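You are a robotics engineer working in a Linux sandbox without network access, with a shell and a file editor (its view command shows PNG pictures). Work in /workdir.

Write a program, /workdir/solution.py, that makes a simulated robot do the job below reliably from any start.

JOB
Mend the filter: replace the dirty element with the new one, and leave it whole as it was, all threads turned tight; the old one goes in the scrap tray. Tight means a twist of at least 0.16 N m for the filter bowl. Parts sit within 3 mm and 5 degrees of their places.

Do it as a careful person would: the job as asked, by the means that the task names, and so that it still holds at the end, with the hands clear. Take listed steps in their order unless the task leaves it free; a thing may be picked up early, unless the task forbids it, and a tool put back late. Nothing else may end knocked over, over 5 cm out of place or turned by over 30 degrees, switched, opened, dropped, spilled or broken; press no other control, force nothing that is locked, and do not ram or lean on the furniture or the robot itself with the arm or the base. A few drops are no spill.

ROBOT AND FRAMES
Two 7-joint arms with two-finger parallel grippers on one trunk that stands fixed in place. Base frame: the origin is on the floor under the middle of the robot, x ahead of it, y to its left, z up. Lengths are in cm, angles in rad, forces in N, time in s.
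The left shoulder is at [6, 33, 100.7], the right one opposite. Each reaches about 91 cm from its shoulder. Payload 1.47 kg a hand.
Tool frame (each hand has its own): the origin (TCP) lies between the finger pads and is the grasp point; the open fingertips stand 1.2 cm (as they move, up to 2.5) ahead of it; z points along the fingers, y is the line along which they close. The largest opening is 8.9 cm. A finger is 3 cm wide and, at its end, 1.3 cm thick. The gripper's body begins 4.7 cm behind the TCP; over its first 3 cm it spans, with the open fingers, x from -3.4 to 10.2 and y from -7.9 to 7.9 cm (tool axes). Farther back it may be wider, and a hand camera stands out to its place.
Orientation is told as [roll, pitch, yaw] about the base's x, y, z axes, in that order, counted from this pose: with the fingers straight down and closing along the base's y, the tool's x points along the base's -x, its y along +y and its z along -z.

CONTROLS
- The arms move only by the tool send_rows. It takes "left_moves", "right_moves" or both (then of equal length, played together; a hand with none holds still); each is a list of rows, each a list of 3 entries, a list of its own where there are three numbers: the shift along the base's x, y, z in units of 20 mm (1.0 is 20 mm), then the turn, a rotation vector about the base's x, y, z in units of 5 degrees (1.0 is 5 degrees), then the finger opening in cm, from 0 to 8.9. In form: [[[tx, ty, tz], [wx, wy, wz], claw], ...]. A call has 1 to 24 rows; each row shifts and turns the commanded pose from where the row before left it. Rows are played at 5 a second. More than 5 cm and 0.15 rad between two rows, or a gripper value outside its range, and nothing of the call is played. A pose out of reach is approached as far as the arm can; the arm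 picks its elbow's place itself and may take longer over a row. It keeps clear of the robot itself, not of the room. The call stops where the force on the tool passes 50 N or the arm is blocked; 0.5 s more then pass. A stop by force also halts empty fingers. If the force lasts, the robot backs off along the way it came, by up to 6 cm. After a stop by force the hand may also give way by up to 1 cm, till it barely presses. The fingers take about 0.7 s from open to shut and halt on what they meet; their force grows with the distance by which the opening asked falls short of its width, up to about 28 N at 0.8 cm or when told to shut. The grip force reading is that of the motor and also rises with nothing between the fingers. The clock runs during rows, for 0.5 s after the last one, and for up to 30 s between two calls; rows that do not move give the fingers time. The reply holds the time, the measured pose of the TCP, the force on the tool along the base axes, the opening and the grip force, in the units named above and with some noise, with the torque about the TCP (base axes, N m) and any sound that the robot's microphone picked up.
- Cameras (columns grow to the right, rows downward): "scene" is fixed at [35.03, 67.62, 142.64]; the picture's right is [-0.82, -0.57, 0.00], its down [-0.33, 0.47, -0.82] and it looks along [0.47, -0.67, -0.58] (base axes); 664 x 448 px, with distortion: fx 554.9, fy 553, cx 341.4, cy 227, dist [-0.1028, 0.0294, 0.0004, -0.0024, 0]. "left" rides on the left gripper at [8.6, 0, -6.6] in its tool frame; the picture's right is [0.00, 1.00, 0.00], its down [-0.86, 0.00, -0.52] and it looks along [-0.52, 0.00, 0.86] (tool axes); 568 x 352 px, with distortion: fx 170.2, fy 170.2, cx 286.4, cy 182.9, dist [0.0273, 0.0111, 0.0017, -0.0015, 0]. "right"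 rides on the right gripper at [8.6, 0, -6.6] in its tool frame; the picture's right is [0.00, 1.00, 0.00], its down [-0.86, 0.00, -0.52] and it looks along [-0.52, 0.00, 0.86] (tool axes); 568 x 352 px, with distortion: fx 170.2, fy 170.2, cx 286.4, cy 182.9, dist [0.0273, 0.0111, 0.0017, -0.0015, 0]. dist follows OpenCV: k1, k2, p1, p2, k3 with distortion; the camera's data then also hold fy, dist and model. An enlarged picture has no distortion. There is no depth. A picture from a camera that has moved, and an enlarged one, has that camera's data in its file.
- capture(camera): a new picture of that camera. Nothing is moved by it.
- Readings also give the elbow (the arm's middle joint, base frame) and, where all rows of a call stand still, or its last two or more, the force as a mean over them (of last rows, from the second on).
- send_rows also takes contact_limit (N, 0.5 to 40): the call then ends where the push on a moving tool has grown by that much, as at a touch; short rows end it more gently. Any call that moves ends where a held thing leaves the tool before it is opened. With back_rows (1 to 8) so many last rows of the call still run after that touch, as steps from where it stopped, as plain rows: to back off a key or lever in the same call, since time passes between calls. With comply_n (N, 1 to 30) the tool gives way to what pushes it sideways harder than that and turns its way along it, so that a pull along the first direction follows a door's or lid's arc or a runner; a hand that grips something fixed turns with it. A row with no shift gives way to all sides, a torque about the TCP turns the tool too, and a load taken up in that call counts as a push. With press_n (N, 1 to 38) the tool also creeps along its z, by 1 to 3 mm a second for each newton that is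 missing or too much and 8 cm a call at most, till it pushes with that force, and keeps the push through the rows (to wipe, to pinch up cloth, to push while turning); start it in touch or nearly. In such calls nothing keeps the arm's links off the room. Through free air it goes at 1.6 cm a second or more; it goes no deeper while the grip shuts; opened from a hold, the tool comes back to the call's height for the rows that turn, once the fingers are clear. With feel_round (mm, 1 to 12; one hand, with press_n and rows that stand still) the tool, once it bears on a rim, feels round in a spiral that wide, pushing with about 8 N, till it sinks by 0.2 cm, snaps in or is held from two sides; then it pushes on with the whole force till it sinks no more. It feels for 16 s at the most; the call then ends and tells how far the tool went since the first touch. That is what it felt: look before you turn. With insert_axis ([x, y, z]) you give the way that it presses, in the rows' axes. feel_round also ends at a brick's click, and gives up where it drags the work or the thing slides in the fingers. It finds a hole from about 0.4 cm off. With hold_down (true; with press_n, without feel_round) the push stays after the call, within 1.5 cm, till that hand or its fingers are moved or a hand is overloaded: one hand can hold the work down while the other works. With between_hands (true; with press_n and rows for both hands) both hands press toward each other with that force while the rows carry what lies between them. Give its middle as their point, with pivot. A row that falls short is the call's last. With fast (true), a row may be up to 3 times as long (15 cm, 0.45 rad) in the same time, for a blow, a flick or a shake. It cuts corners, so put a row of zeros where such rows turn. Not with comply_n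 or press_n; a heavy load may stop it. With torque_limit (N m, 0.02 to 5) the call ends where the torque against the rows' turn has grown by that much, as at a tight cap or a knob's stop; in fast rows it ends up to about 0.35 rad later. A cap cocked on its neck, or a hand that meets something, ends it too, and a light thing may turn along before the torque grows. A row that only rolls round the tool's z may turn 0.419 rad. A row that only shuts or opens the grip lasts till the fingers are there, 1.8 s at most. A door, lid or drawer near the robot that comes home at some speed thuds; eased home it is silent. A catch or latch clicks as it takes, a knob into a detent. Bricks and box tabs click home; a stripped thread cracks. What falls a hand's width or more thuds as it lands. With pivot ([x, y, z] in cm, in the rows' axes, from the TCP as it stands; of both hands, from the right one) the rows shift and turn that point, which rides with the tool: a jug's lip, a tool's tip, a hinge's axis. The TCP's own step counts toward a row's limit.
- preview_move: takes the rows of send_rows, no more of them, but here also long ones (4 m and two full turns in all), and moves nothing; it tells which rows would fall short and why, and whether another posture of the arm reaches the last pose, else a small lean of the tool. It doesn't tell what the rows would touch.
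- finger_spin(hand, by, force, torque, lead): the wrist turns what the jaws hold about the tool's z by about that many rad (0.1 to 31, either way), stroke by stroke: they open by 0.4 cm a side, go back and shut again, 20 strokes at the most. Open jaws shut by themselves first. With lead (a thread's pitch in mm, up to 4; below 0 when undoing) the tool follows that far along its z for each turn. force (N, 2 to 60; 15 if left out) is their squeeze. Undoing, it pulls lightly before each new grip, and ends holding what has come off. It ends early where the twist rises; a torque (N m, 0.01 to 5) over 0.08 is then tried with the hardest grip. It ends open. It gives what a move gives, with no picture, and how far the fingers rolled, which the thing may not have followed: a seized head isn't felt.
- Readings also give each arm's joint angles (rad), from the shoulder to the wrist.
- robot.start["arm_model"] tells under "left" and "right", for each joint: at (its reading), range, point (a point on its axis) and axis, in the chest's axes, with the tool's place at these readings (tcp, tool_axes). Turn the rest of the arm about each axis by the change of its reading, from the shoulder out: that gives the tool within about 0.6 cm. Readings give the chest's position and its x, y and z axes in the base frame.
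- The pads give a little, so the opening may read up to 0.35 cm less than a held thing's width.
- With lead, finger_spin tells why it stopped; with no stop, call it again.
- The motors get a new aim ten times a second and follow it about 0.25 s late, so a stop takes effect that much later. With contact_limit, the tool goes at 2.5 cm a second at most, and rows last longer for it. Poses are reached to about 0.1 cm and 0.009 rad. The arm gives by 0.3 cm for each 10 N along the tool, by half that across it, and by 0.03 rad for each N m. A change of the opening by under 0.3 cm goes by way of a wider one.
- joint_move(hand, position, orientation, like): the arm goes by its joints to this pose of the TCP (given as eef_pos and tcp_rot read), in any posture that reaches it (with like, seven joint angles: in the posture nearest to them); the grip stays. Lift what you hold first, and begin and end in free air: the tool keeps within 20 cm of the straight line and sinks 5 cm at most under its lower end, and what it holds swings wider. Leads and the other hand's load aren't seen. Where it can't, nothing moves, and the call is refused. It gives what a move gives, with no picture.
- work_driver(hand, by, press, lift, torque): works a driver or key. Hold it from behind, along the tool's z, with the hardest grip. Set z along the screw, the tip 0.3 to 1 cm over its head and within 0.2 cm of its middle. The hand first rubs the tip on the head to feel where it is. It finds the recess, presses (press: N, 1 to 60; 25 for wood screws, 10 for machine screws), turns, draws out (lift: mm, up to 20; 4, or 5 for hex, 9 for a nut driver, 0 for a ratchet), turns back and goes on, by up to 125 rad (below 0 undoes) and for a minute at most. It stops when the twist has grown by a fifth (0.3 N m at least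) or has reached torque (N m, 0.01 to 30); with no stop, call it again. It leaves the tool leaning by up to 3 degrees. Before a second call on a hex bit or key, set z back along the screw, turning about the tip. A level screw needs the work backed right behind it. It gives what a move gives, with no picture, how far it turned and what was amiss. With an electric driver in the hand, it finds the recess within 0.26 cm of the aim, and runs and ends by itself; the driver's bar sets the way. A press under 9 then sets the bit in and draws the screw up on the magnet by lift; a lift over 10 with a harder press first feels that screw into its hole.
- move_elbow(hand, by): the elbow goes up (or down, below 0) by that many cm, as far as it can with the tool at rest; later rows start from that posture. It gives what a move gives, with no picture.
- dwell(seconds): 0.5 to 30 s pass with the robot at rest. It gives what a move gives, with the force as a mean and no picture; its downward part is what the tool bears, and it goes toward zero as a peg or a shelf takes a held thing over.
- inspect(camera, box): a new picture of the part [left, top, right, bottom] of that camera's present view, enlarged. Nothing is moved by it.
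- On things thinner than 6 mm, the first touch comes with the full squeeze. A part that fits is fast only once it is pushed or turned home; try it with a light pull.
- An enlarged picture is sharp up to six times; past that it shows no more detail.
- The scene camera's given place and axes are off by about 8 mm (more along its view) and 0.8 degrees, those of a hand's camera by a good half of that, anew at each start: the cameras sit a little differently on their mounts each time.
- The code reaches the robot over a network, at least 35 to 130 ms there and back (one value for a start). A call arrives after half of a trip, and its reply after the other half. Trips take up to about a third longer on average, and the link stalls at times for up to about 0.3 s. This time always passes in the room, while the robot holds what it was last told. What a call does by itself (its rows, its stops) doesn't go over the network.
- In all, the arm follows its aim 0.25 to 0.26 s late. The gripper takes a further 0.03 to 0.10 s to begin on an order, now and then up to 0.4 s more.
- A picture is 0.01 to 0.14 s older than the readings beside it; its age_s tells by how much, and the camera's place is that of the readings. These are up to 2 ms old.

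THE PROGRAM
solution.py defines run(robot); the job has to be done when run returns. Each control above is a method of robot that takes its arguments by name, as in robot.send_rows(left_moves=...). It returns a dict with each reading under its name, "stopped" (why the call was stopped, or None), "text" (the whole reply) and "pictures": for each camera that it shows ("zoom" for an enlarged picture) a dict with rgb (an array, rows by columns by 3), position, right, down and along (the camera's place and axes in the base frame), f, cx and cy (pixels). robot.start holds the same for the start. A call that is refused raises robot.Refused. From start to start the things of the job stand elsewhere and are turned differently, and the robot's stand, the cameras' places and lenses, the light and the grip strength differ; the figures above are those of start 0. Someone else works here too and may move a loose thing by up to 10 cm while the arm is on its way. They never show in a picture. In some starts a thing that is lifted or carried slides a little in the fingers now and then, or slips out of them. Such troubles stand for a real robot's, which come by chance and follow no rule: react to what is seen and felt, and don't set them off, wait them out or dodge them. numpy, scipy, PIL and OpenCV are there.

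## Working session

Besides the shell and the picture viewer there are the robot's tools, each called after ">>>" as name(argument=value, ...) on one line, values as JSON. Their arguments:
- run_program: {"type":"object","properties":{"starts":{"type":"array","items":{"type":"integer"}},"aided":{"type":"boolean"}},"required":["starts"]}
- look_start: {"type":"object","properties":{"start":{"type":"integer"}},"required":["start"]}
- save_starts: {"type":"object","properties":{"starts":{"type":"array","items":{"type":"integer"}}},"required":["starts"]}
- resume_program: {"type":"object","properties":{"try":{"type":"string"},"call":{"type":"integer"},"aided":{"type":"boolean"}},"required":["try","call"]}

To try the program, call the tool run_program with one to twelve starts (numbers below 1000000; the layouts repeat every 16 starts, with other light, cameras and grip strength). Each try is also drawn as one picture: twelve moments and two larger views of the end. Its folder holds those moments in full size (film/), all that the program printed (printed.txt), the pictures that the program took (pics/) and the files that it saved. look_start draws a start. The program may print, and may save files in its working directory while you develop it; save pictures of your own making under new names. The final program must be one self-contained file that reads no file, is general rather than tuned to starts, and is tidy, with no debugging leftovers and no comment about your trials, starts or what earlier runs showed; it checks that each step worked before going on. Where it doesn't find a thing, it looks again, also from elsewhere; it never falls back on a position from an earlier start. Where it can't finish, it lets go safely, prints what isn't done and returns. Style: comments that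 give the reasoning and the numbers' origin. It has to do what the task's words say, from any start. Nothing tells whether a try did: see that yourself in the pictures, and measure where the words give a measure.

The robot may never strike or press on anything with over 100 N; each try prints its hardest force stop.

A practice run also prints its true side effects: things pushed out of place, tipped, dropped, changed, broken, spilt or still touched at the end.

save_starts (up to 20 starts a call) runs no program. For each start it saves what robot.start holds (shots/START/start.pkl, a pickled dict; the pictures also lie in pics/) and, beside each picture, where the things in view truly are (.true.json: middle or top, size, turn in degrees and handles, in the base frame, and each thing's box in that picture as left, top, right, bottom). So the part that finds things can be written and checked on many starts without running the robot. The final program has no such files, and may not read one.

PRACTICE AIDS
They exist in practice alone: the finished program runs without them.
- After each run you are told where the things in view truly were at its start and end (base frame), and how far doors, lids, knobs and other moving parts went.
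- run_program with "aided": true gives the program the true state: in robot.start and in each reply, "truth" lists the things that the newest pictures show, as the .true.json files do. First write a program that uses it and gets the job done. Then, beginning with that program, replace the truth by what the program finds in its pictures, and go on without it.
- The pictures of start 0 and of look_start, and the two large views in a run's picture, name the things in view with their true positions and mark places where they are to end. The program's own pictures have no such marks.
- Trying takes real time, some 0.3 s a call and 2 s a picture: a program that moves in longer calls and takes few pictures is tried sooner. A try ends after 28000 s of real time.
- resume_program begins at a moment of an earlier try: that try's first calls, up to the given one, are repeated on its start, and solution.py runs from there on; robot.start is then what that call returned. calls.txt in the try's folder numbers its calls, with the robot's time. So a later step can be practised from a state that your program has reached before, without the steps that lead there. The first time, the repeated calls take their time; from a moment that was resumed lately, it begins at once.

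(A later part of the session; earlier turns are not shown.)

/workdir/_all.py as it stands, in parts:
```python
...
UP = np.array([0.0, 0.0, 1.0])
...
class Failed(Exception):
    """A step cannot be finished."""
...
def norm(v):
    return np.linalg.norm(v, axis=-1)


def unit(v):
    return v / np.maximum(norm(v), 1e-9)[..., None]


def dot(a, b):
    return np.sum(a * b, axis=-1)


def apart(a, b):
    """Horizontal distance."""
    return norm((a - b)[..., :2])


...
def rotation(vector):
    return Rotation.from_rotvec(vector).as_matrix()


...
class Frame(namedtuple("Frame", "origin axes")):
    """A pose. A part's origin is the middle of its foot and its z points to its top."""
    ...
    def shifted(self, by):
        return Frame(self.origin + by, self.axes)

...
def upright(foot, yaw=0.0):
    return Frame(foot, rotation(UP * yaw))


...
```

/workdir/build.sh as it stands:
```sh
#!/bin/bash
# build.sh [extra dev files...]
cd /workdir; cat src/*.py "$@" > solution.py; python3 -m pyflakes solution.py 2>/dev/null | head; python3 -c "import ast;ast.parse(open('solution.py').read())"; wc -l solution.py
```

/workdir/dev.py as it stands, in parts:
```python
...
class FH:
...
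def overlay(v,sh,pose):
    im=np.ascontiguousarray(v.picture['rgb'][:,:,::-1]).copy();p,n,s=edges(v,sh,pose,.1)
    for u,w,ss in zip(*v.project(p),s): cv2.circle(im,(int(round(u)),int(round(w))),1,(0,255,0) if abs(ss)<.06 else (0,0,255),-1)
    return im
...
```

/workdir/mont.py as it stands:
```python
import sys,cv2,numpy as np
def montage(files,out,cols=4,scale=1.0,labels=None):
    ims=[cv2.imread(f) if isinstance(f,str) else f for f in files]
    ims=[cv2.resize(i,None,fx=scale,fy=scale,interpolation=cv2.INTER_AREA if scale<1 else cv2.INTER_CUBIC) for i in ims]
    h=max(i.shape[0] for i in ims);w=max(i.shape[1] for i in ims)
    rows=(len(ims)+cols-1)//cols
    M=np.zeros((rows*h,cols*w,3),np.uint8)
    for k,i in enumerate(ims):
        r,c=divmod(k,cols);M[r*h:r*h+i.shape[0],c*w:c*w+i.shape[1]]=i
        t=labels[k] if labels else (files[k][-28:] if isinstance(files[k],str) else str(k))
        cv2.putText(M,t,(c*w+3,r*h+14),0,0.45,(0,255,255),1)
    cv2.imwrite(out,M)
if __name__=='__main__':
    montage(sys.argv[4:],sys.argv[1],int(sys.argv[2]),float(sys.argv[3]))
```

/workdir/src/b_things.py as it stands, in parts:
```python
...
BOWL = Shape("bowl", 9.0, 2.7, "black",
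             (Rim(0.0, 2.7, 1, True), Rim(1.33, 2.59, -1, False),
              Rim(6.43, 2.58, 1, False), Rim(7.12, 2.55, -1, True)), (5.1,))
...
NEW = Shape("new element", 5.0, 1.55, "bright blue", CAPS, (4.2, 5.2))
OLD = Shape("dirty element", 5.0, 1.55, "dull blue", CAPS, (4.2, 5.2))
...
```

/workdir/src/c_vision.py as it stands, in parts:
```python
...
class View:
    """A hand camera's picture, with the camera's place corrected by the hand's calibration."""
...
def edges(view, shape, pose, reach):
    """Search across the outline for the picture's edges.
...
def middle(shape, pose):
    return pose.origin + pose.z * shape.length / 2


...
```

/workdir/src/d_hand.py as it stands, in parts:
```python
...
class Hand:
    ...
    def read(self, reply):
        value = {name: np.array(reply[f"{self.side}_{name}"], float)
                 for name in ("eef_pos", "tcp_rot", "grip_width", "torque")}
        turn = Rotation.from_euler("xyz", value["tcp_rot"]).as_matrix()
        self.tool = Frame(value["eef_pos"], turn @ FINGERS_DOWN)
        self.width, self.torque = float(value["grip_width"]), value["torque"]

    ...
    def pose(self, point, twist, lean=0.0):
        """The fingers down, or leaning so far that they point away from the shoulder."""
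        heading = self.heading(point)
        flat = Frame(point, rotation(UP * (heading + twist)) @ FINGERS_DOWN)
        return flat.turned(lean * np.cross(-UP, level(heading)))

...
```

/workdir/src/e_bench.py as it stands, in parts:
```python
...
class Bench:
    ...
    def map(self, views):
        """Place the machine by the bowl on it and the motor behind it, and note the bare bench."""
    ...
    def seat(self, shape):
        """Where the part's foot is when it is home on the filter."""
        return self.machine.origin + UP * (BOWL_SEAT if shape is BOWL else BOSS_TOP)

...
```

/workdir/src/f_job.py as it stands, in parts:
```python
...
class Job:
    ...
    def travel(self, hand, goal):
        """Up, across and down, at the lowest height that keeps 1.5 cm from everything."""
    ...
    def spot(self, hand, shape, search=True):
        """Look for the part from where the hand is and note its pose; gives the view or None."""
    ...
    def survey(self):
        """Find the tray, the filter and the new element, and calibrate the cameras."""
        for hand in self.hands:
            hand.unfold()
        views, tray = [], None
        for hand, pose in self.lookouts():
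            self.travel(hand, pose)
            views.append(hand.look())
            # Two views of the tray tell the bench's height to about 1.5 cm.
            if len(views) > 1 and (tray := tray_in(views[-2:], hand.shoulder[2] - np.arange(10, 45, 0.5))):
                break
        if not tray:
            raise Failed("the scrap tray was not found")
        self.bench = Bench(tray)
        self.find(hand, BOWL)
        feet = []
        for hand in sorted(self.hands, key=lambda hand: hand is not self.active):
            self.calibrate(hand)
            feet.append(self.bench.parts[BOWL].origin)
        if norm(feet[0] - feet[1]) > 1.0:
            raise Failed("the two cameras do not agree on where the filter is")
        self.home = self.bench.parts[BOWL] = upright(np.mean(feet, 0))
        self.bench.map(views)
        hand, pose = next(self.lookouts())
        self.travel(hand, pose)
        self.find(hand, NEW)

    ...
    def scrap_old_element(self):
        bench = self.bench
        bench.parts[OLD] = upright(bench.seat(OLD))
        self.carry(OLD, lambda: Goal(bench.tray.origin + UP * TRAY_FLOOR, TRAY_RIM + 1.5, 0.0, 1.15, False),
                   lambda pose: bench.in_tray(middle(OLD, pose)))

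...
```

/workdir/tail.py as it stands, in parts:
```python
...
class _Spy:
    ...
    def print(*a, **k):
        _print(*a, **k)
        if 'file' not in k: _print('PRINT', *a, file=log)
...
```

```bash
cd /workdir && wc -l src/*; cut -c1-260 runs/015_start16/log.txt | sed -n 1,110p
```

```text
  138 src/a_head.py
   49 src/b_things.py
  264 src/c_vision.py
  211 src/d_hand.py
  217 src/e_bench.py
  410 src/f_job.py
 1289 total
1 1.5 l _run_code/survey/unfold 0 [41.95, 33.01, 105.74] [0.0, 0.003, 0.405] F [0.3, -0.1, 0.1] Tz 0.02 w 8.86 q [0.185, -0.059, 1.374, -2.679]  
2 3.3 r _run_code/survey/unfold 0 [42.01, -33.08, 105.72] [-0.002, -0.002, -0.4] F [-0.4, -1.0, 1.1] Tz 0.01 w 8.9 q [0.19, -0.065, 1.37, -2.681]  
3 4.9 l survey/travel/move 5 [56.89, 19.88, 105.54] [-0.003, 0.004, 0.148] F [-0.4, 0.0, -0.3] Tz -0.03 w 8.86 q [0.305, 0.014, 1.393, -2.751]  
6 7.8 l survey/travel/move 5 [57.1, 0.15, 105.81] [0.002, -0.002, -0.176] F [0.8, -0.4, 0.5] Tz 0.04 w 8.86 q [0.501, -0.056, 1.536, -2.717]  
   FIT 3 spot bowl left share 0.78 [68.14, 3.47, 82.44] tilt 0.0 err [-0.36, -0.53, -0.56] (0, -90.0) 
12 14.0 l calibrate/travel/move 4 [64.01, 5.38, 105.67] [-0.209, -0.454, 0.002] F [-0.2, 0.0, -0.4] Tz -0.01 w 8.86 q [0.379, -0.016, 0.721, -2.735]  
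13 15.6 l calibrate/travel/move 4 [63.66, 5.24, 90.9] [-0.209, -0.454, 0.002] F [-0.3, 1.0, 0.0] Tz 0.01 w 8.86 q [0.375, -0.066, 0.335, -2.693]  
   FIT 5 spot bowl left share 0.78 [68.46, 3.51, 82.78] tilt 0.0 err [-0.04, -0.49, -0.22] (0, -90.0) 
17 18.2 l calibrate/travel/move 1 [63.75, 5.28, 92.63] [-0.209, -0.455, 0.002] F [-0.1, -0.3, 0.7] Tz -0.03 w 8.86 q [0.368, -0.061, 0.375, -2.697]  
18 21.5 l calibrate/travel/move 13 [68.5, 3.6, 92.73] [0.0, 0.002, 1.26] F [1.2, 0.0, 0.8] Tz 0.02 w 8.86 q [0.501, 0.119, 1.442, -1.485]  
   FIT 7 spot bowl left share 0.82 [68.89, 3.78, 82.59] tilt 0.0 err [0.39, -0.22, -0.41] (0, -90.0) 
22 26.5 l calibrate/travel/move 14 [64.55, 5.75, 92.71] [-0.002, 0.499, 2.705] F [0.1, 0.2, -0.9] Tz 0.0 w 8.86 q [0.841, 0.332, 0.405, -0.23]  
23 27.3 l calibrate/travel/move 1 [64.44, 5.74, 91.4] [0.0, 0.501, 2.707] F [1.0, 1.0, 0.1] Tz 0.0 w 8.86 q [0.827, 0.353, 0.37, -0.246]  
   FIT 9 spot bowl left share 0.65 [68.89, 4.32, 82.92] tilt 0.0 err [0.39, 0.32, -0.08] (0, -90.0) 
27 29.9 l calibrate/travel/move 1 [64.44, 5.83, 92.89] [-0.002, 0.499, 2.705] F [0.0, 0.4, 0.4] Tz 0.0 w 8.86 q [0.84, 0.326, 0.405, -0.227]  
28 33.7 l calibrate/travel/move 15 [68.94, 4.34, 92.87] [0.0, 0.002, -2.007] F [1.1, -0.1, -0.5] Tz 0.03 w 8.86 q [0.663, 0.506, 1.506, 1.396]  
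   FIT 11 spot bowl left share 0.88 [68.1, 4.39, 82.64] tilt 0.0 err [-0.4, 0.39, -0.36] (0, -90.0) 
   FIT 12 calibrate bowl left share 0.80 [68.48, 4.06, 83.12] tilt 0.0 err [-0.02, 0.06, 0.12] (0, -90.0) ('mount', [0.37, 0.3, -0.27])
32 37.0 l travel/travel/move 4 [68.96, 4.41, 105.55] [0.152, 0.005, -2.007] F [-0.2, -0.2, 0.1] Tz 0.01 w 8.86 q [0.639, 0.476, 1.578, 1.421]  
33 41.2 l travel/travel/move 18 [41.88, 32.97, 105.78] [0.002, 0.002, -0.401] F [-0.4, -0.3, 0.3] Tz 0.01 w 8.86 q [0.82, -0.312, 1.428, 3.044]  
34 44.2 r calibrate/travel/move 11 [64.54, 1.61, 105.78] [0.213, -0.454, 0.086] F [-0.1, 0.6, -0.2] Tz -0.01 w 8.9 q [0.482, -0.023, 0.77, -2.731]  
35 45.8 r calibrate/travel/move 4 [64.42, 1.53, 91.96] [0.213, -0.455, 0.084] F [1.1, 0.2, 0.3] Tz -0.03 w 8.9 q [0.466, -0.059, 0.415, -2.704]  
   FIT 14 spot bowl right share 0.86 [68.8, 4.1, 83.05] tilt 0.0 err [0.3, 0.1, 0.05] (0, -90.0) 
39 48.2 r calibrate/travel/move 1 [64.26, 1.7, 92.94] [0.213, -0.454, 0.084] F [0.2, 0.5, -0.3] Tz 0.01 w 8.9 q [0.468, -0.061, 0.438, -2.698]  
40 51.5 r calibrate/travel/move 13 [68.77, 4.08, 93.0] [0.124, 0.012, -1.164] F [-0.3, 0.3, 0.2] Tz -0.02 w 8.9 q [0.576, 0.098, 1.349, -1.471]  
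41 52.3 r calibrate/travel/move 1 [68.75, 4.1, 93.0] [0.124, 0.014, -1.162] F [-0.3, 1.0, -0.7] Tz -0.03 w 8.9 q [0.576, 0.098, 1.347, -1.475]  
   FIT 16 spot bowl right share 0.82 [68.75, 3.75, 82.71] tilt 0.0 err [0.25, -0.25, -0.29] (0, -90.0) 
45 57.2 r calibrate/travel/move 13 [64.56, 1.38, 93.07] [-0.003, 0.503, -2.614] F [-0.9, 0.7, 0.3] Tz -0.01 w 8.9 q [0.883, 0.356, 0.463, -0.234]  
46 58.0 r calibrate/travel/move 1 [64.58, 1.41, 91.54] [-0.002, 0.503, -2.613] F [0.4, 0.8, 0.0] Tz -0.02 w 8.9 q [0.873, 0.37, 0.429, -0.248]  
   FIT 18 spot bowl right share 0.68 [68.54, 3.81, 83.14] tilt 0.0 err [0.04, -0.19, 0.14] (0, -90.0) 
50 60.6 r calibrate/travel/move 1 [64.47, 1.31, 92.98] [-0.002, 0.503, -2.613] F [-0.2, -0.1, 1.5] Tz -0.02 w 8.9 q [0.913, 0.384, 0.464, -0.255]  
51 64.4 r calibrate/travel/move 15 [68.49, 3.89, 93.02] [-0.106, 0.002, 2.114] F [-0.1, -0.1, -0.3] Tz -0.02 w 8.9 q [0.716, 0.513, 1.435, 1.421]  
52 65.2 r calibrate/travel/move 1 [68.4, 3.92, 93.06] [-0.106, 0.002, 2.115] F [-0.1, 0.0, 0.2] Tz 0.0 w 8.9 q [0.723, 0.513, 1.428, 1.415]  
   FIT 20 spot bowl right share 0.90 [68.37, 4.03, 82.95] tilt 0.0 err [-0.13, 0.03, -0.05] (0, -90.0) 
   FIT 21 calibrate bowl right share 0.81 [68.52, 3.92, 83.23] tilt 0.0 err [0.02, -0.08, 0.23] (0, -90.0) ('mount', [-0.05, -0.0, -0.36])
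56 68.6 r travel/travel/move 4 [68.57, 3.96, 105.5] [-0.276, 0.004, 2.113] F [-0.1, -0.4, -0.5] Tz -0.02 w 8.9 q [0.737, 0.485, 1.426, 1.424]  
57 72.8 r travel/travel/move 17 [42.01, -32.85, 105.66] [0.003, 0.0, 0.399] F [0.0, -1.3, 0.5] Tz 0.0 w 8.9 q [0.808, -0.298, 1.419, 3.037]  
58 74.4 l survey/travel/move 5 [56.89, 19.71, 105.66] [-0.002, 0.004, -0.646] F [-0.3, 0.4, 0.5] Tz -0.05 w 8.86 q [0.838, 0.126, 1.407, 2.663]  
   FIT 23 spot new element left share 0.94 [72.55, 20.52, 76.77] tilt 0.0 err [-0.35, 0.02, 0.27] (0, 51.0) 
PRINT done: find the parts
62 82.0 l grip_bowl/travel/move 24 [64.12, 9.8, 105.79] [-0.001, 0.002, 2.194] F [0.2, 0.0, 0.2] Tz 0.0 w 8.86 q [0.459, 0.08, 1.593, -0.604]  
63 85.5 l grip_bowl/travel/move 14 [68.29, 4.03, 105.69] [-0.085, -0.119, 0.211] F [0.0, -0.2, 0.0] Tz 0.0 w 8.86 q [0.367, -0.131, 1.525, -2.457]  
64 87.0 l grip_bowl/travel/move 4 [68.31, 3.84, 90.84] [-0.002, -0.004, 0.206] F [-0.7, 0.2, 0.4] Tz 0.05 w 8.86 q [0.387, -0.082, 1.354, -2.464]  
65 88.4 l wind/grip_bowl/set_fingers 3 [68.34, 3.91, 90.76] [-0.002, -0.002, 0.208] F [0.4, -0.1, 0.2] Tz 0.0 w 7.59 q [0.386, -0.082, 1.356, -2.464]  
66 91.9 l wind/grip_bowl/probe 14 [68.3, 3.92, 83.76] [-0.002, -0.002, 0.208] F [-0.2, -1.3, -0.5] Tz 0.02 w 7.59 q [0.375, -0.094, 1.18, -2.456]  
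67 93.1 l wind/grip_bowl/creep_to 3 [68.57, 3.99, 83.7] [-0.002, -0.002, 0.208] F [-0.9, -0.1, 0.5] Tz -0.01 w 7.59 q [0.375, -0.094, 1.187, -2.459]  
68 94.7 l grip_bowl/grip/set_fingers 3 [68.56, 4.01, 83.72] [0.0, -0.002, 0.208] F [1.4, 1.7, 0.2] Tz -0.06 w 5.1 q [0.375, -0.096, 1.189, -2.457]  
69 99.0 l unscrew/wind/roll 18 [68.52, 3.97, 83.91] [0.0, -0.001, -1.073] F [3.1, -2.3, -0.6] Tz -0.01 w 5.1 q [0.777, 0.609, 1.285, 2.255]  
70 100.8 l wind/grip_bowl/set_fingers 3 [68.52, 3.97, 83.91] [0.0, -0.002, -1.07] F [-0.3, 0.4, 0.9] Tz 0.01 w 6.65 q [0.775, 0.609, 1.286, 2.258]  
71 104.2 l wind/grip_bowl/roll 14 [68.5, 4.04, 83.94] [-0.002, 0.002, 0.21] F [-0.6, -0.4, -0.2] Tz 0.0 w 6.65 q [0.351, -0.127, 1.199, -2.443]  
72 105.0 l grip_bowl/creep_to/move 1 [68.33, 3.86, 83.87] [0.002, 0.002, 0.211] F [0.4, 0.0, -0.7] Tz 0.0 w 6.65 q [0.356, -0.129, 1.196, -2.436]  
73 106.3 l wind/grip_bowl/creep_to 3 [68.48, 4.02, 83.9] [0.002, 0.002, 0.211] F [0.6, -0.1, -0.4] Tz 0.01 w 6.65 q [0.353, -0.129, 1.199, -2.44]  
74 107.7 l grip_bowl/grip/set_fingers 3 [68.48, 3.99, 83.93] [0.0, 0.002, 0.21] F [-2.1, -1.0, 0.4] Tz 0.03 w 5.22 q [0.353, -0.129, 1.201, -2.442]  
75 111.9 l unscrew/wind/roll 18 [68.48, 4.03, 84.09] [0.002, -0.003, -1.07] F [-3.1, -3.0, 0.9] Tz 0.01 w 5.22 q [0.768, 0.581, 1.274, 2.265]  
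76 113.3 l wind/grip_bowl/set_fingers 3 [68.57, 4.12, 84.06] [0.002, -0.003, -1.072] F [-0.8, 0.0, -0.4] Tz 0.0 w 6.61 q [0.764, 0.579, 1.274, 2.265]  
77 116.8 l wind/grip_bowl/roll 14 [68.38, 4.08, 84.12] [0.0, -0.002, 0.21] F [0.9, 0.3, 0.6] Tz 0.01 w 6.61 q [0.368, -0.103, 1.194, -2.454]  
78 117.6 l grip_bowl/creep_to/move 1 [68.26, 3.89, 84.08] [0.0, -0.002, 0.213] F [-0.4, -0.7, 0.3] Tz 0.0 w 6.61 q [0.372, -0.103, 1.19, -2.445]  
79 118.8 l wind/grip_bowl/creep_to 3 [68.56, 4.09, 84.1] [0.001, 0.0, 0.215] F [0.3, 0.7, 0.0] Tz -0.01 w 6.61 q [0.368, -0.103, 1.199, -2.45]  
80 120.0 l wind/grip_bowl/creep_to 3 [68.48, 4.02, 84.1] [0.001, -0.002, 0.215] F [-0.4, 0.0, -0.4] Tz 0.02 w 6.61 q [0.37, -0.103, 1.197, -2.449]  
81 121.5 l grip_bowl/grip/set_fingers 3 [68.48, 4.01, 84.12] [0.001, -0.002, 0.215] F [-0.4, 0.0, 0.9] Tz -0.01 w 5.19 q [0.37, -0.103, 1.197, -2.449]  
82 125.8 l unscrew/wind/roll 18 [68.5, 3.99, 84.29] [0.0, -0.002, -1.066] F [2.8, 3.2, -0.2] Tz -0.04 w 5.19 q [0.777, 0.604, 1.29, 2.264]  
83 127.2 l wind/grip_bowl/set_fingers 3 [68.51, 3.94, 84.28] [0.0, -0.002, -1.073] F [0.1, 0.8, 0.6] Tz -0.01 w 6.61 q [0.775, 0.602, 1.292, 2.258]  
84 130.6 l wind/grip_bowl/roll 14 [68.52, 3.99, 84.24] [0.005, 0.0, 0.206] F [0.1, 0.8, 0.4] Tz 0.01 w 6.61 q [0.361, -0.124, 1.21, -2.447]  
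85 131.5 l grip_bowl/creep_to/move 1 [68.29, 4.06, 84.21] [0.005, 0.0, 0.211] F [0.4, 0.5, 0.8] Tz 0.0 w 6.61 q [0.361, -0.122, 1.201, -2.44]  
86 132.7 l wind/grip_bowl/creep_to 3 [68.52, 4.02, 84.22] [0.005, 0.0, 0.211] F [-0.8, 0.2, 0.2] Tz 0.04 w 6.61 q [0.361, -0.124, 1.211, -2.442]  
87 134.3 l grip_bowl/grip/set_fingers 3 [68.53, 4.0, 84.25] [0.005, 0.0, 0.211] F [-0.5, -0.3, 0.1] Tz 0.0 w 5.18 q [0.361, -0.124, 1.21, -2.443]  
88 138.3 l unscrew/wind/roll 17 [68.53, 3.95, 84.45] [0.0, 0.0, -1.417] F [0.5, -0.4, -0.2] Tz -0.03 w 5.18 q [0.744, 0.541, 1.283, 1.939]  
89 140.0 l take_bowl_off/unscrew/probe 5 [68.59, 3.88, 85.94] [-0.002, -0.002, -1.421] F [-0.5, 0.1, -0.7] Tz -0.01 w 5.18 q [0.733, 0.534, 1.318, 1.944]  
90 141.3 l put/travel/move 2 [68.53, 4.01, 89.05] [-0.003, -0.002, -1.419] F [-0.1, -0.4, -1.1] Tz -0.03 w 5.18 q [0.716, 0.517, 1.391, 1.958]  
91 145.2 l put/travel/move 16 [57.26, 3.99, 89.06] [0.007, 0.002, -2.614] F [-0.1, 0.0, 0.1] Tz 0.02 w 5.19 q [0.935, 0.286, 1.056, 0.862]  
92 146.6 l put/travel/move 4 [57.46, 3.8, 82.3] [0.009, 0.0, -2.613] F [0.0, 1.9, 11.5] Tz -0.05 w 5.14 q [0.927, 0.363, 0.916, 0.815]  
   FIT 25 check_load bowl left share 0.73 [57.77, 3.99, 82.08] tilt 1.7 err [0.27, 0.19, 0.58] (1, -112.0) 
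96 148.9 l carry/put/move 1 [57.53, 3.72, 82.2] [0.009, 0.026, -2.62] F [-1.2, 0.4, 21.3] Tz 0.04 w 5.14 q [0.944, 0.346, 0.888, 0.826]  
97 150.0 l carry/put/probe 3 [57.56, 3.65, 82.18] [0.01, 0.033, -2.62] F [-0.6, 0.7, -0.2] Tz 0.0 w 5.14 q [0.946, 0.34, 0.881, 0.834] STOP stopped in row 2 (left hand): the force on the tool changed by as much as was asked; the commanded pose now li 
   FIT 27 check_load bowl left share 0.73 [57.78, 3.82, 81.91] tilt 1.8 err [0.18, 0.12, 0.41] (0, -113.0) 
101 152.9 l carry/put/probe 2 [57.65, 3.64, 82.18] [0.01, 0.033, -2.618] F [-1.2, 0.7, -0.9] Tz 0.0 w 5.14 q [0.942, 0.339, 0.881, 0.834] STOP stopped in row 2 (left hand): the force on the tool changed by as much as was asked; the commanded pose now li 
102 153.8 l put/travel/move 1 [57.21, 3.82, 82.21] [0.004, 0.058, -2.618] F [-0.7, -1.1, 1.8] Tz 0.02 w 5.14 q [0.97, 0.314, 0.857, 0.857]  
103 154.7 l put/travel/move 1 [57.32, 3.79, 82.15] [0.005, 0.049, -2.619] F [-1.7, 0.4, 13.0] Tz -0.03 w 5.14 q [0.96, 0.321, 0.866, 0.85]  
   FIT 29 check_load bowl left share 0.75 [57.52, 3.93, 81.9] tilt 0.8 err [0.12, 0.13, 0.4] (1, -113.0) 
107 157.0 l carry/put/move 1 [57.43, 3.75, 82.1] [0.01, 0.068, -2.618] F [-4.7, 2.2, 21.2] Tz 0.03 w 5.14 q [0.97, 0.312, 0.843, 0.859]  
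108 158.1 l carry/put/probe 3 [57.47, 3.76, 82.08] [0.01, 0.07, -2.616] F [-0.9, 0.4, 2.0] Tz -0.01 w 5.14 q [0.97, 0.309, 0.838, 0.864] STOP stopped in row 2 (left hand): the force on the tool changed by as much as was asked; the commanded pose now li 
   FIT 31 check_load bowl left share 0.77 [57.56, 3.84, 81.77] tilt 1.1 err [0.06, 0.14, 0.27] (0, -114.0) 
112 160.6 l carry/put/probe 2 [57.61, 3.66, 82.04] [0.012, 0.072, -2.616] F [-2.5, 0.8, 8.4] Tz 0.01 w 5.14 q [0.969, 0.309, 0.838, 0.866]  
113 161.5 l put/travel/move 1 [57.49, 3.74, 82.07] [0.016, 0.085, -2.616] F [0.8, -1.1, 8.2] Tz 0.06 w 5.14 q [0.981, 0.3, 0.817, 0.873]  
114 162.3 l put/travel/move 1 [57.58, 3.67, 82.04] [0.011, 0.08, -2.617] F [-3.0, 0.1, 17.6] Tz 0.01 w 5.14 q [0.974, 0.302, 0.831, 0.869]  
   FIT 33 check_load bowl left share 0.73 [57.71, 3.81, 81.72] tilt 0.6 err [0.11, 0.11, 0.22] (0, -114.0) 
118 164.7 l carry/put/move 1 [57.6, 3.77, 82.01] [0.019, 0.096, -2.616] F [-3.4, 0.4, 24.3] Tz 0.01 w 5.14 q [0.984, 0.297, 0.803, 0.874]  
119 165.7 l carry/put/probe 3 [57.68, 3.77, 82.0] [0.019, 0.097, -2.618] F [0.3, 0.3, 1.5] Tz 0.03 w 5.14 q [0.983, 0.291, 0.803, 0.878] STOP stopped in row 2 (left hand): the force on the tool changed by as much as was asked; the commanded pose now li 
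   FIT 35 check_load bowl left share 0.53 [58.28, 4.21, 82.82] tilt 4.9 err [0.58, 0.41, 1.32] (1, -114.0) 
123 168.2 l carry/put/probe 2 [57.73, 3.79, 81.95] [0.021, 0.097, -2.616] F [-2.8, 0.7, 8.1] Tz 0.01 w 5.14 q [0.981, 0.293, 0.798, 0.876]  
124 169.1 l put/travel/move 1 [56.99, 3.5, 82.09] [0.019, 0.18, -2.614] F [1.2, 0.1, 5.3] Tz 0.04 w 5.14 q [1.068, 0.225, 0.723, 0.958]  
125 169.9 l put/travel/move 1 [57.52, 3.58, 81.73] [0.01, 0.188, -2.613] F [-2.0, 2.4, 27.0] Tz 0.0 w 5.12 q [1.059, 0.222, 0.728, 0.962]  
   FIT 37 check_load bowl left share 0.55 [58.1, 3.95, 82.7] tilt 3.5 err [0.5, 0.35, 1.2] (1, -115.0) 
129 172.2 l carry/put/move 1 [57.36, 3.29, 81.6] [0.01, 0.237, -2.622] F [-1.0, 4.0, 45.7] Tz -0.09 w 5.16 q [1.108, 0.187, 0.684, 1.0]  
130 173.2 l carry/put/probe 3 [57.47, 3.18, 81.65] [0.012, 0.238, -2.623] F [-0.6, 0.0, 1.8] Tz -0.02 w 5.16 q [1.103, 0.182, 0.684, 1.004] STOP stopped in row 2 (left hand): the force on the tool passed its limit at 54 N (the readings are from after the  
   FIT 39 check_load bowl left share 0.78 [57.56, 3.3, 81.51] tilt 2.4 err [-0.04, 0.1, -0.09] (2, -116.0) 
134 175.9 l carry/put/probe 3 [57.64, 3.17, 81.63] [0.014, 0.23, -2.622] F [-0.6, -0.4, 0.7] Tz 0.02 w 5.16 q [1.091, 0.187, 0.689, 0.997] STOP stopped in row 3 (left hand): the force on the tool changed by as much as was asked; the commanded pose now li 
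135 176.9 l put/travel/move 1 [57.37, 3.9, 81.67] [0.007, 0.201, -2.615] F [0.2, -1.0, 1.8] Tz 0.03 w 5.16 q [1.068, 0.202, 0.712, 0.976]  
136 177.7 l put/travel/move 1 [57.37, 3.85, 81.66] [0.01, 0.199, -2.614] F [-1.0, -0.7, 6.5] Tz 0.01 w 5.16 q [1.066, 0.204, 0.71, 0.972]  
   FIT 41 check_load bowl left share 0.60 [57.87, 4.17, 82.6] tilt 3.1 err [0.37, 0.27, 1.0] (0, -116.0) 
140 180.0 l carry/put/move 1 [57.29, 3.33, 81.67] [0.021, 0.251, -2.613] F [0.8, -1.6, 21.1] Tz 0.02 w 5.16 q [1.117, 0.169, 0.658, 1.023]  
141 181.1 l carry/put/probe 3 [57.21, 3.34, 81.67] [0.018, 0.248, -2.615] F [-1.1, 0.3, 2.4] Tz 0.0 w 5.16 q [1.114, 0.166, 0.665, 1.023] STOP stopped in row 2 (left hand): the force on the tool changed by as much as was asked; the commanded pose now li 
   FIT 43 check_load bowl left share 0.75 [57.3, 3.42, 81.54] tilt 3.3 err [0.0, 0.02, -0.06] (3, -116.0) 
145 183.9 l carry/put/probe 3 [57.27, 3.37, 81.67] [0.019, 0.241, -2.615] F [0.3, -0.5, 2.7] Tz -0.02 w 5.16 q [1.103, 0.171, 0.67, 1.018] STOP stopped in row 3 (left hand): the force on the tool changed by as much as was asked; the commanded pose now li 
146 184.8 l put/travel/move 1 [57.37, 3.92, 81.64] [0.007, 0.201, -2.618] F [0.7, 0.0, -0.5] Tz 0.01 w 5.16 q [1.063, 0.195, 0.71, 0.977]  
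147 185.6 l put/travel/move 1 [57.41, 3.89, 81.58] [0.009, 0.201, -2.616] F [-0.4, -0.3, 3.8] Tz 0.03 w 5.16 q [1.061, 0.197, 0.707, 0.976]  
   FIT 45 check_load bowl left share 0.75 [57.44, 3.99, 81.41] tilt 0.5 err [-0.06, -0.01, -0.09] (0, -116.0) 
151 187.9 l carry/put/move 1 [57.43, 3.89, 81.58] [0.009, 0.199, -2.616] F [-1.4, -0.2, 3.3] Tz 0.01 w 5.16 q [1.059, 0.199, 0.709, 0.974]  
152 189.0 l carry/put/probe 3 [57.45, 3.94, 81.58] [0.009, 0.201, -2.616] F [0.5, 0.3, 0.9] Tz 0.01 w 5.16 q [1.058, 0.197, 0.709, 0.974] STOP stopped in row 2 (left hand): the force on the tool changed by as much as was asked; the commanded pose now li 
   FIT 47 check_load bowl left share 0.61 [57.95, 4.27, 82.52] tilt 2.8 err [0.35, 0.27, 1.02] (0, -116.0) 
```

```bash
cd /workdir && cat > lg.sh <<'E'
#!/bin/bash
# compact log view: lg.sh dir from to
sed -n "${2:-1},${3:-9999}p" $1/log.txt | sed -e 's/stopped in row \([0-9]*\) (\(left\|right\) hand): /r\1 /' -e 's/the force on the tool changed by as much as was asked.*/touch/' -e 's/, /,/g' | cut -c1-${4:-200}
E
chmod +x lg.sh; grep -n PRINT runs/015_start27/log.txt; ./lg.sh runs/015_start27 84 175
```

```text
44:PRINT done: find the parts
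87:PRINT done: take the bowl off
109:PRINT done: put the dirty element in the scrap tray
280:PRINT stopped, as the new element could not be put in its place. Not done: fit the new element; screw the bowl on tight
109 159.2 r put/let_go/set_fingers 3 [57.08,-0.9,79.34] [-0.005,0.166,-0.525] F [0.3,0.0,0.2] Tz 0.0 w 7.54 q [0.176,-0.19,1.005,-1.986]  
110 160.2 r put/let_go/move 2 [57.18,-0.89,86.06] [-0.005,0.166,-0.525] F [-1.2,-0.8,-1.7] Tz 0.01 w 7.54 q [0.161,-0.161,1.147,-1.991]  
   FIT 30 spot bowl right share 0.88 [57.68,-1.15,78.71] tilt 0.0 err [-0.02,0.05,0.21] (0,-42.0) 
PRINT done: take the bowl off
114 164.7 r take/travel/move 1 [57.16,-0.79,88.24] [-0.007,0.168,-0.525] F [-0.6,-0.5,-0.5] Tz 0.01 w 7.54 q [0.162,-0.152,1.199,-1.99]  
115 166.6 r take/travel/move 6 [68.28,-0.98,88.54] [-0.005,-0.002,0.002] F [-0.3,-0.5,-1.0] Tz -0.02 w 7.54 q [0.298,-0.389,1.405,-2.534]  
116 168.0 r carry/take/set_fingers 3 [68.31,-0.98,88.64] [-0.005,-0.004,0.0] F [-0.6,-0.4,0.0] Tz -0.02 w 5.22 q [0.297,-0.387,1.405,-2.534]  
   FIT 32 spot dirty element right share 0.82 [68.55,-0.92,82.12] tilt 0.7 err [0.05,0.08,0.12] (0,-87.0) 
120 170.0 r take/travel/move 1 [68.47,-0.93,88.69] [-0.002,-0.01,0.0] F [0.3,0.0,0.3] Tz 0.04 w 5.22 q [0.295,-0.389,1.395,-2.532]  
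121 170.8 r take/travel/move 1 [68.53,-0.97,88.13] [0.0,-0.012,0.0] F [0.9,-0.2,-0.2] Tz -0.02 w 5.22 q [0.291,-0.391,1.379,-2.532]  
122 172.8 r carry/take/probe 7 [68.51,-0.89,84.85] [0.007,-0.007,0.0] F [0.2,-0.4,0.5] Tz -0.01 w 5.22 q [0.274,-0.393,1.297,-2.522]  
   FIT 34 spot dirty element right share 0.68 [68.53,-0.93,82.12] tilt 1.0 err [0.03,0.07,0.12] (0,-87.0) 
126 175.6 r take/grip/set_fingers 3 [68.53,-0.93,84.9] [0.005,-0.007,0.0] F [-0.6,-1.2,1.0] Tz 0.0 w 3.1 q [0.274,-0.394,1.299,-2.522]  
127 177.7 r carry/take/probe 4 [68.68,-0.86,86.87] [0.007,-0.007,0.0] F [-0.2,-0.5,-0.3] Tz 0.04 w 3.1 q [0.286,-0.387,1.351,-2.532]  
128 181.2 r put/travel/move 1 [68.63,-0.92,88.34] [0.007,-0.007,0.0] F [-0.1,0.3,-0.5] Tz 0.01 w 3.1 q [0.293,-0.384,1.391,-2.539]  
129 186.7 r put/travel/move 24 [69.51,-13.79,88.29] [0.0,-0.002,2.834] F [-0.4,0.3,0.7] Tz -0.01 w 3.1 q [0.367,0.087,1.201,0.559]  
130 190.5 r put/travel/move 16 [70.12,-22.52,88.16] [0.007,0.01,0.525] F [0.4,0.5,0.3] Tz -0.01 w 3.1 q [0.499,0.387,1.223,2.58]  
131 191.5 r put/travel/move 2 [70.13,-22.42,84.7] [0.007,0.011,0.529] F [0.4,0.3,0.3] Tz -0.02 w 3.1 q [0.499,0.403,1.148,2.566]  
   FIT 36 check_load dirty element right share 0.96 [70.26,-22.33,81.63] tilt 0.9 err [0.16,0.17,-0.27] (1,-57.0) 
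137 194.7 r carry/put/move 1 [69.93,-22.62,84.91] [0.007,-0.002,0.529] F [-0.8,0.1,-0.5] Tz 0.02 w 3.1 q [0.506,0.407,1.126,2.559]  
138 196.9 r carry/put/probe 8 [69.92,-22.53,81.18] [0.007,-0.002,0.529] F [0.2,0.0,-0.1] Tz 0.01 w 3.08 q [0.501,0.428,1.052,2.546]  
139 199.0 r carry/put/probe 9 [69.95,-22.57,79.78] [0.007,-0.002,0.529] F [0.5,0.3,0.4] Tz -0.05 w 3.08 q [0.497,0.436,1.026,2.539] STOP r8 touch
140 200.4 r put/let_go/set_fingers 3 [69.96,-22.57,79.78] [0.007,-0.002,0.529] F [0.4,0.2,-0.3] Tz -0.01 w 5.29 q [0.497,0.436,1.026,2.539]  
141 201.3 r put/let_go/move 1 [70.07,-22.53,82.95] [0.007,-0.003,0.529] F [0.2,0.0,0.1] Tz 0.02 w 5.29 q [0.501,0.417,1.086,2.553]  
   FIT 39 spot dirty element right share 0.95 [70.12,-22.47,76.73] tilt 0.0 err [0.22,0.13,-0.17] (0,-56.0) 
PRINT done: put the dirty element in the scrap tray
145 208.2 r take/travel/move 2 [69.89,-22.61,87.19] [0.007,-0.002,0.529] F [0.5,-0.1,-0.9] Tz 0.0 w 5.29 q [0.504,0.389,1.173,2.569]  
146 212.8 r take/travel/move 20 [62.14,10.61,87.33] [-0.007,-0.002,2.351] F [0.6,0.7,0.8] Tz -0.04 w 5.29 q [0.702,0.11,1.398,1.417]  
147 213.7 r take/travel/move 2 [62.23,10.45,82.64] [-0.003,-0.003,2.349] F [1.2,-0.3,0.8] Tz 0.0 w 5.29 q [0.705,0.113,1.278,1.41]  
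148 214.9 r carry/take/set_fingers 3 [62.22,10.44,82.59] [-0.003,-0.001,2.349] F [0.1,0.3,0.1] Tz 0.0 w 5.29 q [0.707,0.113,1.276,1.41]  
   FIT 41 spot new element right share 0.94 [62.31,10.77,76.38] tilt 0.0 err [0.01,0.17,-0.12] (0,-168.0) 
152 217.0 r take/travel/move 1 [62.35,10.57,82.63] [-0.003,-0.001,2.349] F [0.2,-0.5,-0.2] Tz 0.0 w 5.29 q [0.703,0.112,1.292,1.412]  
153 217.8 r take/travel/move 1 [62.34,10.71,82.44] [-0.003,-0.001,2.349] F [-0.1,0.4,1.1] Tz 0.01 w 5.29 q [0.705,0.112,1.292,1.414]  
154 219.8 r carry/take/probe 7 [62.34,10.75,79.14] [-0.003,-0.001,2.349] F [-0.2,-0.3,0.2] Tz 0.01 w 5.29 q [0.707,0.115,1.222,1.412]  
   FIT 43 spot new element right share 0.95 [62.31,10.75,76.42] tilt 0.0 err [0.01,0.15,-0.08] (0,-168.0) 
158 222.7 r take/grip/set_fingers 3 [62.32,10.73,79.11] [-0.003,-0.001,2.349] F [0.0,-0.3,0.8] Tz -0.04 w 3.07 q [0.707,0.115,1.22,1.412]  
159 224.0 r carry/take/probe 4 [62.32,10.6,81.11] [-0.003,-0.001,2.349] F [-0.2,-0.4,0.4] Tz -0.01 w 3.07 q [0.705,0.113,1.255,1.412]  
160 225.6 r put/travel/move 4 [62.11,10.73,88.52] [-0.017,0.002,2.349] F [0.0,0.0,0.7] Tz 0.02 w 3.07 q [0.705,0.105,1.401,1.422]  
161 227.4 r put/travel/move 6 [68.2,-0.8,88.21] [0.002,-0.005,1.569] F [-0.1,1.2,-0.2] Tz 0.0 w 3.07 q [0.578,0.213,1.367,1.974]  
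   FIT 45 check_load new element right share 0.98 [68.32,-0.76,85.5] tilt 0.2 err [0.02,0.24,-0.2] (0,147.0) 
165 229.5 r carry/put/move 1 [68.32,-1.01,88.54] [0.0,-0.005,1.569] F [-0.5,-0.3,0.2] Tz 0.0 w 3.07 q [0.576,0.211,1.37,1.97]  
166 230.4 r carry/put/probe 2 [68.41,-1.13,87.78] [0.0,-0.005,1.569] F [0.6,0.3,-0.6] Tz -0.01 w 3.07 q [0.574,0.213,1.356,1.967]  
167 233.3 r carry/put/probe 16 [68.43,-1.0,85.46] [-0.004,-0.009,1.571] F [0.3,2.0,-0.3] Tz 0.01 w 3.07 q [0.583,0.216,1.283,1.96] STOP r11 touch
   FIT 47 check_load new element right share 0.98 [68.52,-0.87,82.78] tilt 0.5 err [0.12,0.23,-0.22] (1,147.0) 
171 252.4 r fit_new_element/carry/put 4 [68.48,-0.85,84.6] [0.009,0.019,1.569] F [1.8,-0.1,6.0] Tz 0.02 w 3.07 q [0.579,0.202,1.333,1.981]  >> the right tool went since the first touch: [0.04,0.17,-0.
172 254.2 r put/let_go/set_fingers 3 [68.47,-0.9,84.61] [0.009,0.019,1.569] F [-0.2,-0.1,0.3] Tz -0.02 w 5.27 q [0.578,0.201,1.333,1.981]  
173 255.1 r put/let_go/move 1 [68.43,-0.9,87.23] [0.016,0.023,1.569] F [-0.2,-0.3,0.7] Tz 0.03 w 5.27 q [0.564,0.197,1.428,1.99]  
   FIT 49 spot new element right share 0.97 [68.48,-0.82,81.82] tilt 0.1 err [0.08,0.18,-0.18] (0,146.0) 
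177 259.8 r take/travel/move 1 [68.3,-0.76,87.88] [0.017,0.023,1.569] F [0.2,0.2,0.0] Tz 0.01 w 5.27 q [0.565,0.195,1.447,1.993]  
178 260.6 r take/travel/move 1 [68.33,-0.66,87.86] [0.003,0.0,1.578] F [-0.7,-0.6,-0.6] Tz -0.04 w 5.27 q [0.572,0.204,1.379,1.972]  
179 261.8 r carry/take/set_fingers 3 [68.35,-0.71,87.86] [0.004,0.0,1.576] F [0.8,0.2,0.4] Tz 0.02 w 5.27 q [0.572,0.204,1.379,1.972]  
   FIT 51 spot new element right share 0.97 [68.51,-0.81,81.83] tilt 0.1 err [0.11,0.19,-0.17] (0,146.0) 
183 263.8 r take/travel/move 1 [68.41,-0.82,87.85] [0.003,0.0,1.576] F [0.4,0.1,0.1] Tz 0.03 w 5.27 q [0.571,0.204,1.377,1.97]  
184 264.5 r take/travel/move 1 [68.39,-0.8,87.96] [0.002,0.0,1.576] F [0.5,-0.7,0.2] Tz 0.01 w 5.27 q [0.571,0.204,1.381,1.97]  
185 266.5 r carry/take/probe 7 [68.29,-0.74,84.51] [0.004,0.0,1.578] F [0.2,0.6,0.0] Tz 0.0 w 5.27 q [0.583,0.208,1.286,1.965]  
   FIT 53 spot new element right share 0.97 [68.49,-0.82,81.86] tilt 0.1 err [0.09,0.18,-0.14] (0,146.0) 
189 269.3 r take/grip/set_fingers 3 [68.38,-0.75,84.58] [-0.002,0.0,1.576] F [2.4,0.5,0.0] Tz 0.02 w 3.09 q [0.583,0.206,1.281,1.965]  
190 270.7 r carry/take/probe 4 [68.29,-0.9,86.61] [0.003,0.0,1.576] F [-0.7,0.3,0.0] Tz 0.03 w 3.09 q [0.578,0.204,1.335,1.967]  
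191 271.7 r put/travel/move 1 [68.28,-0.86,88.66] [0.001,0.0,1.576] F [0.2,-1.0,-0.6] Tz -0.01 w 3.09 q [0.571,0.201,1.391,1.972]  
192 272.5 r put/travel/move 1 [68.22,-0.98,88.59] [0.002,0.0,1.578] F [0.3,0.4,0.0] Tz 0.0 w 3.09 q [0.572,0.201,1.381,1.969]  
   FIT 55 check_load new element right share 0.90 [68.26,-1.04,85.82] tilt 0.4 err [0.06,0.26,-0.18] (1,146.0) 
196 274.5 r carry/put/move 1 [68.21,-0.98,88.57] [0.003,0.0,1.576] F [-0.7,-0.1,-0.2] Tz 0.0 w 3.09 q [0.572,0.201,1.381,1.969]  
197 275.6 r carry/put/probe 2 [68.23,-0.85,87.79] [0.002,0.0,1.578] F [-0.2,0.2,0.4] Tz -0.03 w 3.09 q [0.576,0.202,1.363,1.969]  
198 276.8 r carry/put/creep_to 3 [68.38,-0.93,87.71] [0.004,0.0,1.578] F [0.4,-1.1,-0.6] Tz 0.01 w 3.09 q [0.571,0.202,1.368,1.969]  
199 280.6 r carry/put/probe 16 [68.47,-0.82,84.56] [-0.002,-0.004,1.576] F [-0.5,1.5,0.6] Tz -0.02 w 3.09 q [0.579,0.208,1.279,1.963] STOP r16 touch
200 281.9 r put/let_go/set_fingers 3 [68.53,-0.91,84.56] [-0.002,-0.004,1.576] F [0.0,-0.1,0.0] Tz -0.01 w 5.26 q [0.578,0.206,1.279,1.962]  
201 282.9 r put/let_go/move 1 [68.51,-1.03,87.85] [-0.003,-0.004,1.576] F [-0.9,-0.1,0.3] Tz 0.0 w 5.26 q [0.571,0.201,1.356,1.965]  
   FIT 57 spot new element right share 0.97 [68.57,-0.84,81.79] tilt 0.1 err [0.07,0.26,-0.21] (0,145.0) 
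205 288.0 r take/travel/move 1 [68.57,-1.01,87.78] [-0.002,-0.003,1.567] F [-0.2,-0.1,0.6] Tz -0.05 w 5.26 q [0.569,0.202,1.363,1.976]  
206 288.8 r take/travel/move 1 [68.57,-0.99,87.79] [-0.002,-0.003,1.567] F [-0.5,-0.7,0.8] Tz -0.05 w 5.26 q [0.569,0.202,1.363,1.976]  
207 290.0 r carry/take/set_fingers 3 [68.56,-0.99,87.79] [-0.002,-0.003,1.567] F [-0.2,-0.1,-0.2] Tz 0.0 w 5.26 q [0.569,0.202,1.363,1.976]  
   FIT 59 spot new element right share 0.96 [68.56,-0.83,81.78] tilt 0.1 err [0.06,0.27,-0.22] (0,145.0) 
211 292.0 r take/travel/move 1 [68.56,-0.99,87.79] [-0.002,-0.003,1.567] F [0.3,-0.8,0.1] Tz -0.02 w 5.26 q [0.569,0.202,1.363,1.976]  
212 292.8 r take/travel/move 1 [68.56,-0.99,87.79] [-0.002,-0.003,1.567] F [0.1,-0.2,0.5] Tz -0.02 w 5.26 q [0.569,0.202,1.363,1.976]  
213 294.8 r carry/take/probe 7 [68.47,-0.98,84.62] [-0.002,-0.003,1.567] F [-0.3,0.7,0.3] Tz 0.0 w 5.26 q [0.579,0.206,1.278,1.969]  
   FIT 61 spot new element right share 0.97 [68.56,-0.84,81.82] tilt 0.2 err [0.06,0.26,-0.18] (0,145.0) 
217 297.6 r take/grip/set_fingers 3 [68.44,-0.97,84.61] [-0.002,-0.003,1.567] F [-0.1,-1.0,-0.5] Tz 0.01 w 3.1 q [0.579,0.206,1.276,1.969]  
218 299.0 r carry/take/probe 4 [68.44,-0.84,86.49] [0.005,0.0,1.567] F [-0.5,0.4,-0.8] Tz 0.0 w 3.1 q [0.572,0.202,1.346,1.977]  
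219 300.0 r put/travel/move 1 [68.55,-0.92,88.63] [0.003,0.0,1.567] F [-0.5,-0.7,0.3] Tz -0.02 w 3.1 q [0.56,0.201,1.412,1.983]  
220 300.8 r put/travel/move 1 [68.41,-1.15,88.54] [-0.003,-0.004,1.569] F [-0.7,-0.5,-1.0] Tz -0.03 w 3.1 q [0.571,0.199,1.367,1.974]  
   FIT 63 check_load new element right share 0.98 [68.49,-0.95,85.71] tilt 0.3 err [0.09,0.25,-0.19] (1,142.0) 
224 302.9 r carry/put/move 1 [68.36,-1.29,88.48] [-0.003,-0.003,1.567] F [-1.1,0.0,0.2] Tz 0.01 w 3.1 q [0.571,0.199,1.358,1.972]  
225 303.8 r carry/put/probe 2 [68.51,-1.33,87.7] [-0.003,-0.003,1.567] F [1.2,-0.6,0.2] Tz 0.04 w 3.1 q [0.571,0.201,1.342,1.969]  
226 305.0 r carry/put/creep_to 3 [68.44,-1.23,87.72] [-0.003,-0.003,1.567] F [-0.4,-0.3,0.1] Tz 0.03 w 3.1 q [0.572,0.201,1.344,1.972]  
227 307.8 r carry/put/probe 16 [68.38,-1.07,85.56] [-0.008,-0.014,1.571] F [1.8,2.0,0.0] Tz 0.04 w 3.1 q [0.579,0.208,1.262,1.962] STOP r11 touch
   FIT 65 check_load new element right share 0.97 [68.47,-0.85,82.79] tilt 0.4 err [0.07,0.25,-0.21] (1,143.0) 
231 326.9 r fit_new_element/carry/put 4 [68.57,-0.86,84.57] [0.012,0.019,1.592] F [-1.7,-0.6,5.2] Tz -0.04 w 3.04 q [0.569,0.188,1.346,1.963]  >> the right tool went since the first touch: [0.17,0.22,
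232 328.9 r put/let_go/set_fingers 3 [68.57,-0.86,84.57] [0.01,0.021,1.592] F [0.0,-0.2,-0.6] Tz 0.04 w 5.3 q [0.569,0.188,1.344,1.963]  
233 329.9 r put/let_go/move 1 [68.57,-0.95,87.71] [0.018,0.016,1.591] F [-0.2,0.1,0.3] Tz -0.02 w 5.3 q [0.552,0.187,1.447,1.967]  
   FIT 67 spot new element right share 0.94 [68.6,-0.8,81.87] tilt 0.2 err [0.1,0.2,-0.13] (0,139.0) 
237 334.3 r take/travel/move 1 [68.55,-0.78,87.6] [0.007,0.001,1.574] F [0.5,-0.4,-0.3] Tz -0.02 w 5.3 q [0.56,0.195,1.395,1.977]  
238 335.1 r take/travel/move 1 [68.56,-0.73,87.52] [0.005,0.002,1.574] F [-0.1,1.3,-0.1] Tz 0.03 w 5.3 q [0.562,0.195,1.389,1.977]  
```

```bash
cd /workdir && cat > geo.py <<'E'
from dev import *
SH={'bowl':BOWL,'new element':NEW,'dirty element':OLD};names=list(SH)
obs=[];hands={}
for f in sys.argv[1:]:
    for d in pickle.load(open(f+'/data.pkl','rb')):
        if d['who']=='calibrate': hands[f,d['side']].mount=Frame(*d['mount'])
        if d['who']!='spot' or d['share']<.6 or not d['truth'] or d['truth']['tilt']>0: continue
        sh=SH[d['shape']];c=np.array(d['truth']['centre'])
        if norm(middle(sh,Frame(*d['pose']))-c)>1.5 or d['tool'][0][2]>100: continue
        h=hands.setdefault((f,d['side']),FH());h.tool=Frame(*d['tool']);h.width=d['w']
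        fixed=sh is BOWL and c[2]==83.0
        obs.append([list(hands).index((f,d['side'])),d['shape'],View(d['pic'],h),c-[0,0,sh.length/2],fixed])
H=list(hands.values());print(len(obs),'views',len(H),'cameras',[sum(o[1]==n for o in obs) for n in names])
OFF=np.zeros((len(obs),2));n0=6*len(H);n1=n0+24;NP=n1+3*len(obs)
def tagged(v,sh,pose,reach):
    p,n,s=edges(v,sh,pose,reach);hgt=p[:,2]-pose.origin[2]
    idx=np.full(len(p),-1)
    for i,r in enumerate(sh.rims): idx[np.abs(hgt-r.height)<1e-6]=i
    return p,n,s,idx
for it,reach in enumerate([.4,.3,.2,.2,.12,.12,.1,.1]):
    J=[];b=[];who=[]
    for j,(k,name,v,foot,fixed) in enumerate(obs):
        sh=SH[name];pose=upright(foot+[*OFF[j],0])
        p,n,s,idx=tagged(v,sh,pose,reach);ok=~np.isnan(s)&(idx>=0);eye,ax=v.camera
        A=np.zeros((len(p),NP));A[:,6*k:6*k+3]=-n@ax;A[:,6*k+3:6*k+6]=-np.cross(p-eye,n)@ax
        rad=unit((p-pose.origin)*[1,1,0]);o=n0+8*names.index(name)
        for i in range(4):
            m=idx==i;A[m,o+2*i]=n[m,2];A[m,o+2*i+1]=dot(n,rad)[m]
        A[:,n1+3*j:n1+3*j+2]=n[:,:2];A[:,n1+3*j+2]=1
        J.append(A[ok]);b.append(s[ok]);who.append(np.c_[np.full(ok.sum(),names.index(name)),idx[ok]])
    J=np.concatenate(J);b=np.concatenate(b);who=np.concatenate(who);x=np.zeros(NP)
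    sig=np.r_[np.tile([.5]*3+[.008]*3,len(H)),[.3]*24,np.concatenate([[.001,.001,.01] if o[4] else [.03,.03,.01] for o in obs])]
    cur=np.r_[np.concatenate([np.r_[h.mount.origin,Rotation.from_matrix(h.mount.axes).as_rotvec()] for h in H]),np.zeros(24),np.c_[OFF,np.zeros(len(obs))].ravel()]
    for _ in range(4):
        w=1/(1+((b-J@x)/(reach/4))**2)/.06**2
        x=np.linalg.solve(J.T@(J*w[:,None])+np.diag(1/sig**2),J.T@(w*b)-cur/sig**2)
    for h,m in zip(H,x[:n0].reshape(-1,6)): h.mount=h.mount@Frame(m[:3],rotation(m[3:]))
    OFF+=x[n1:].reshape(-1,3)[:,:2]
    for name in names:
        o=n0+8*names.index(name)
        SH[name]=SH[name]._replace(rims=tuple(r._replace(height=r.height+x[o+2*i],radius=r.radius+x[o+2*i+1]) for i,r in enumerate(SH[name].rims)))
    print(reach,len(b),round(np.median(np.abs(b-J@x)),3))
res=np.abs(b-J@x)
for a,s in enumerate(SH.values()): print(s.name,np.array([r[:2] for r in s.rims]).round(2).tolist(),[round(np.median(res[(who==(a,i)).all(1)]),3) for i in range(4)])
print(np.array([h.mount.origin for h in H]).T)
pickle.dump({k:tuple(h.mount) for k,h in hands.items()},open('data/mounts2.pk','wb'))
ims=[overlay(o[2],SH[o[1]],upright(o[3]+[*OFF[j],0])) for j,o in enumerate(obs) if o[0] in(1,3)][:20]
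montage(ims,'v/a.png',5,.6)
E
python3 - <<'E'
s=open('/workdir/src/f_job.py').read()
s=s.replace('''        self.bench.map(views)
''','''        self.bench.map(views)
        self.bench.parts[OLD] = upright(self.bench.seat(OLD))
''').replace('''        bench.parts[OLD] = upright(bench.seat(OLD))
''','')
open('/workdir/src/f_job.py','w').write(s)
E
cat > geo_tail.py <<'E'
def _geo(self):
    for shape in (NEW,):
        for hand in self.hands:
            if apart(hand.shoulder,self.bench.parts[shape].origin)>80: continue
            for twist,lean,back in ((0.5,0.5,8),(1.7,0,7),(3.14,0.5,7),(4.7,0,7)):
                t=hand.pose(middle(shape,self.bench.parts[shape]),twist,lean)
                self.travel(hand,t.shifted(UP*(back+3)-2*t.z)); self.spot(hand,shape)
    _take_off(self)
    hand=self.active
    for shape in (OLD,BOWL):
        for twist,lean,back in ((0.5,0.5,6),(1.7,0,7),(3.14,0.5,6),(4.7,0,6)):
            t=hand.pose(middle(shape,self.bench.parts[shape]),twist,lean)
            self.travel(hand,t.shifted(UP*(back+2*(shape is BOWL))-2*t.z)); self.spot(hand,shape)
    raise Failed('data only')
_take_off=Job.take_bowl_off
Job.take_bowl_off=_geo
E
./build.sh geo_tail.py tail.py
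```

```text
1362 solution.py
```

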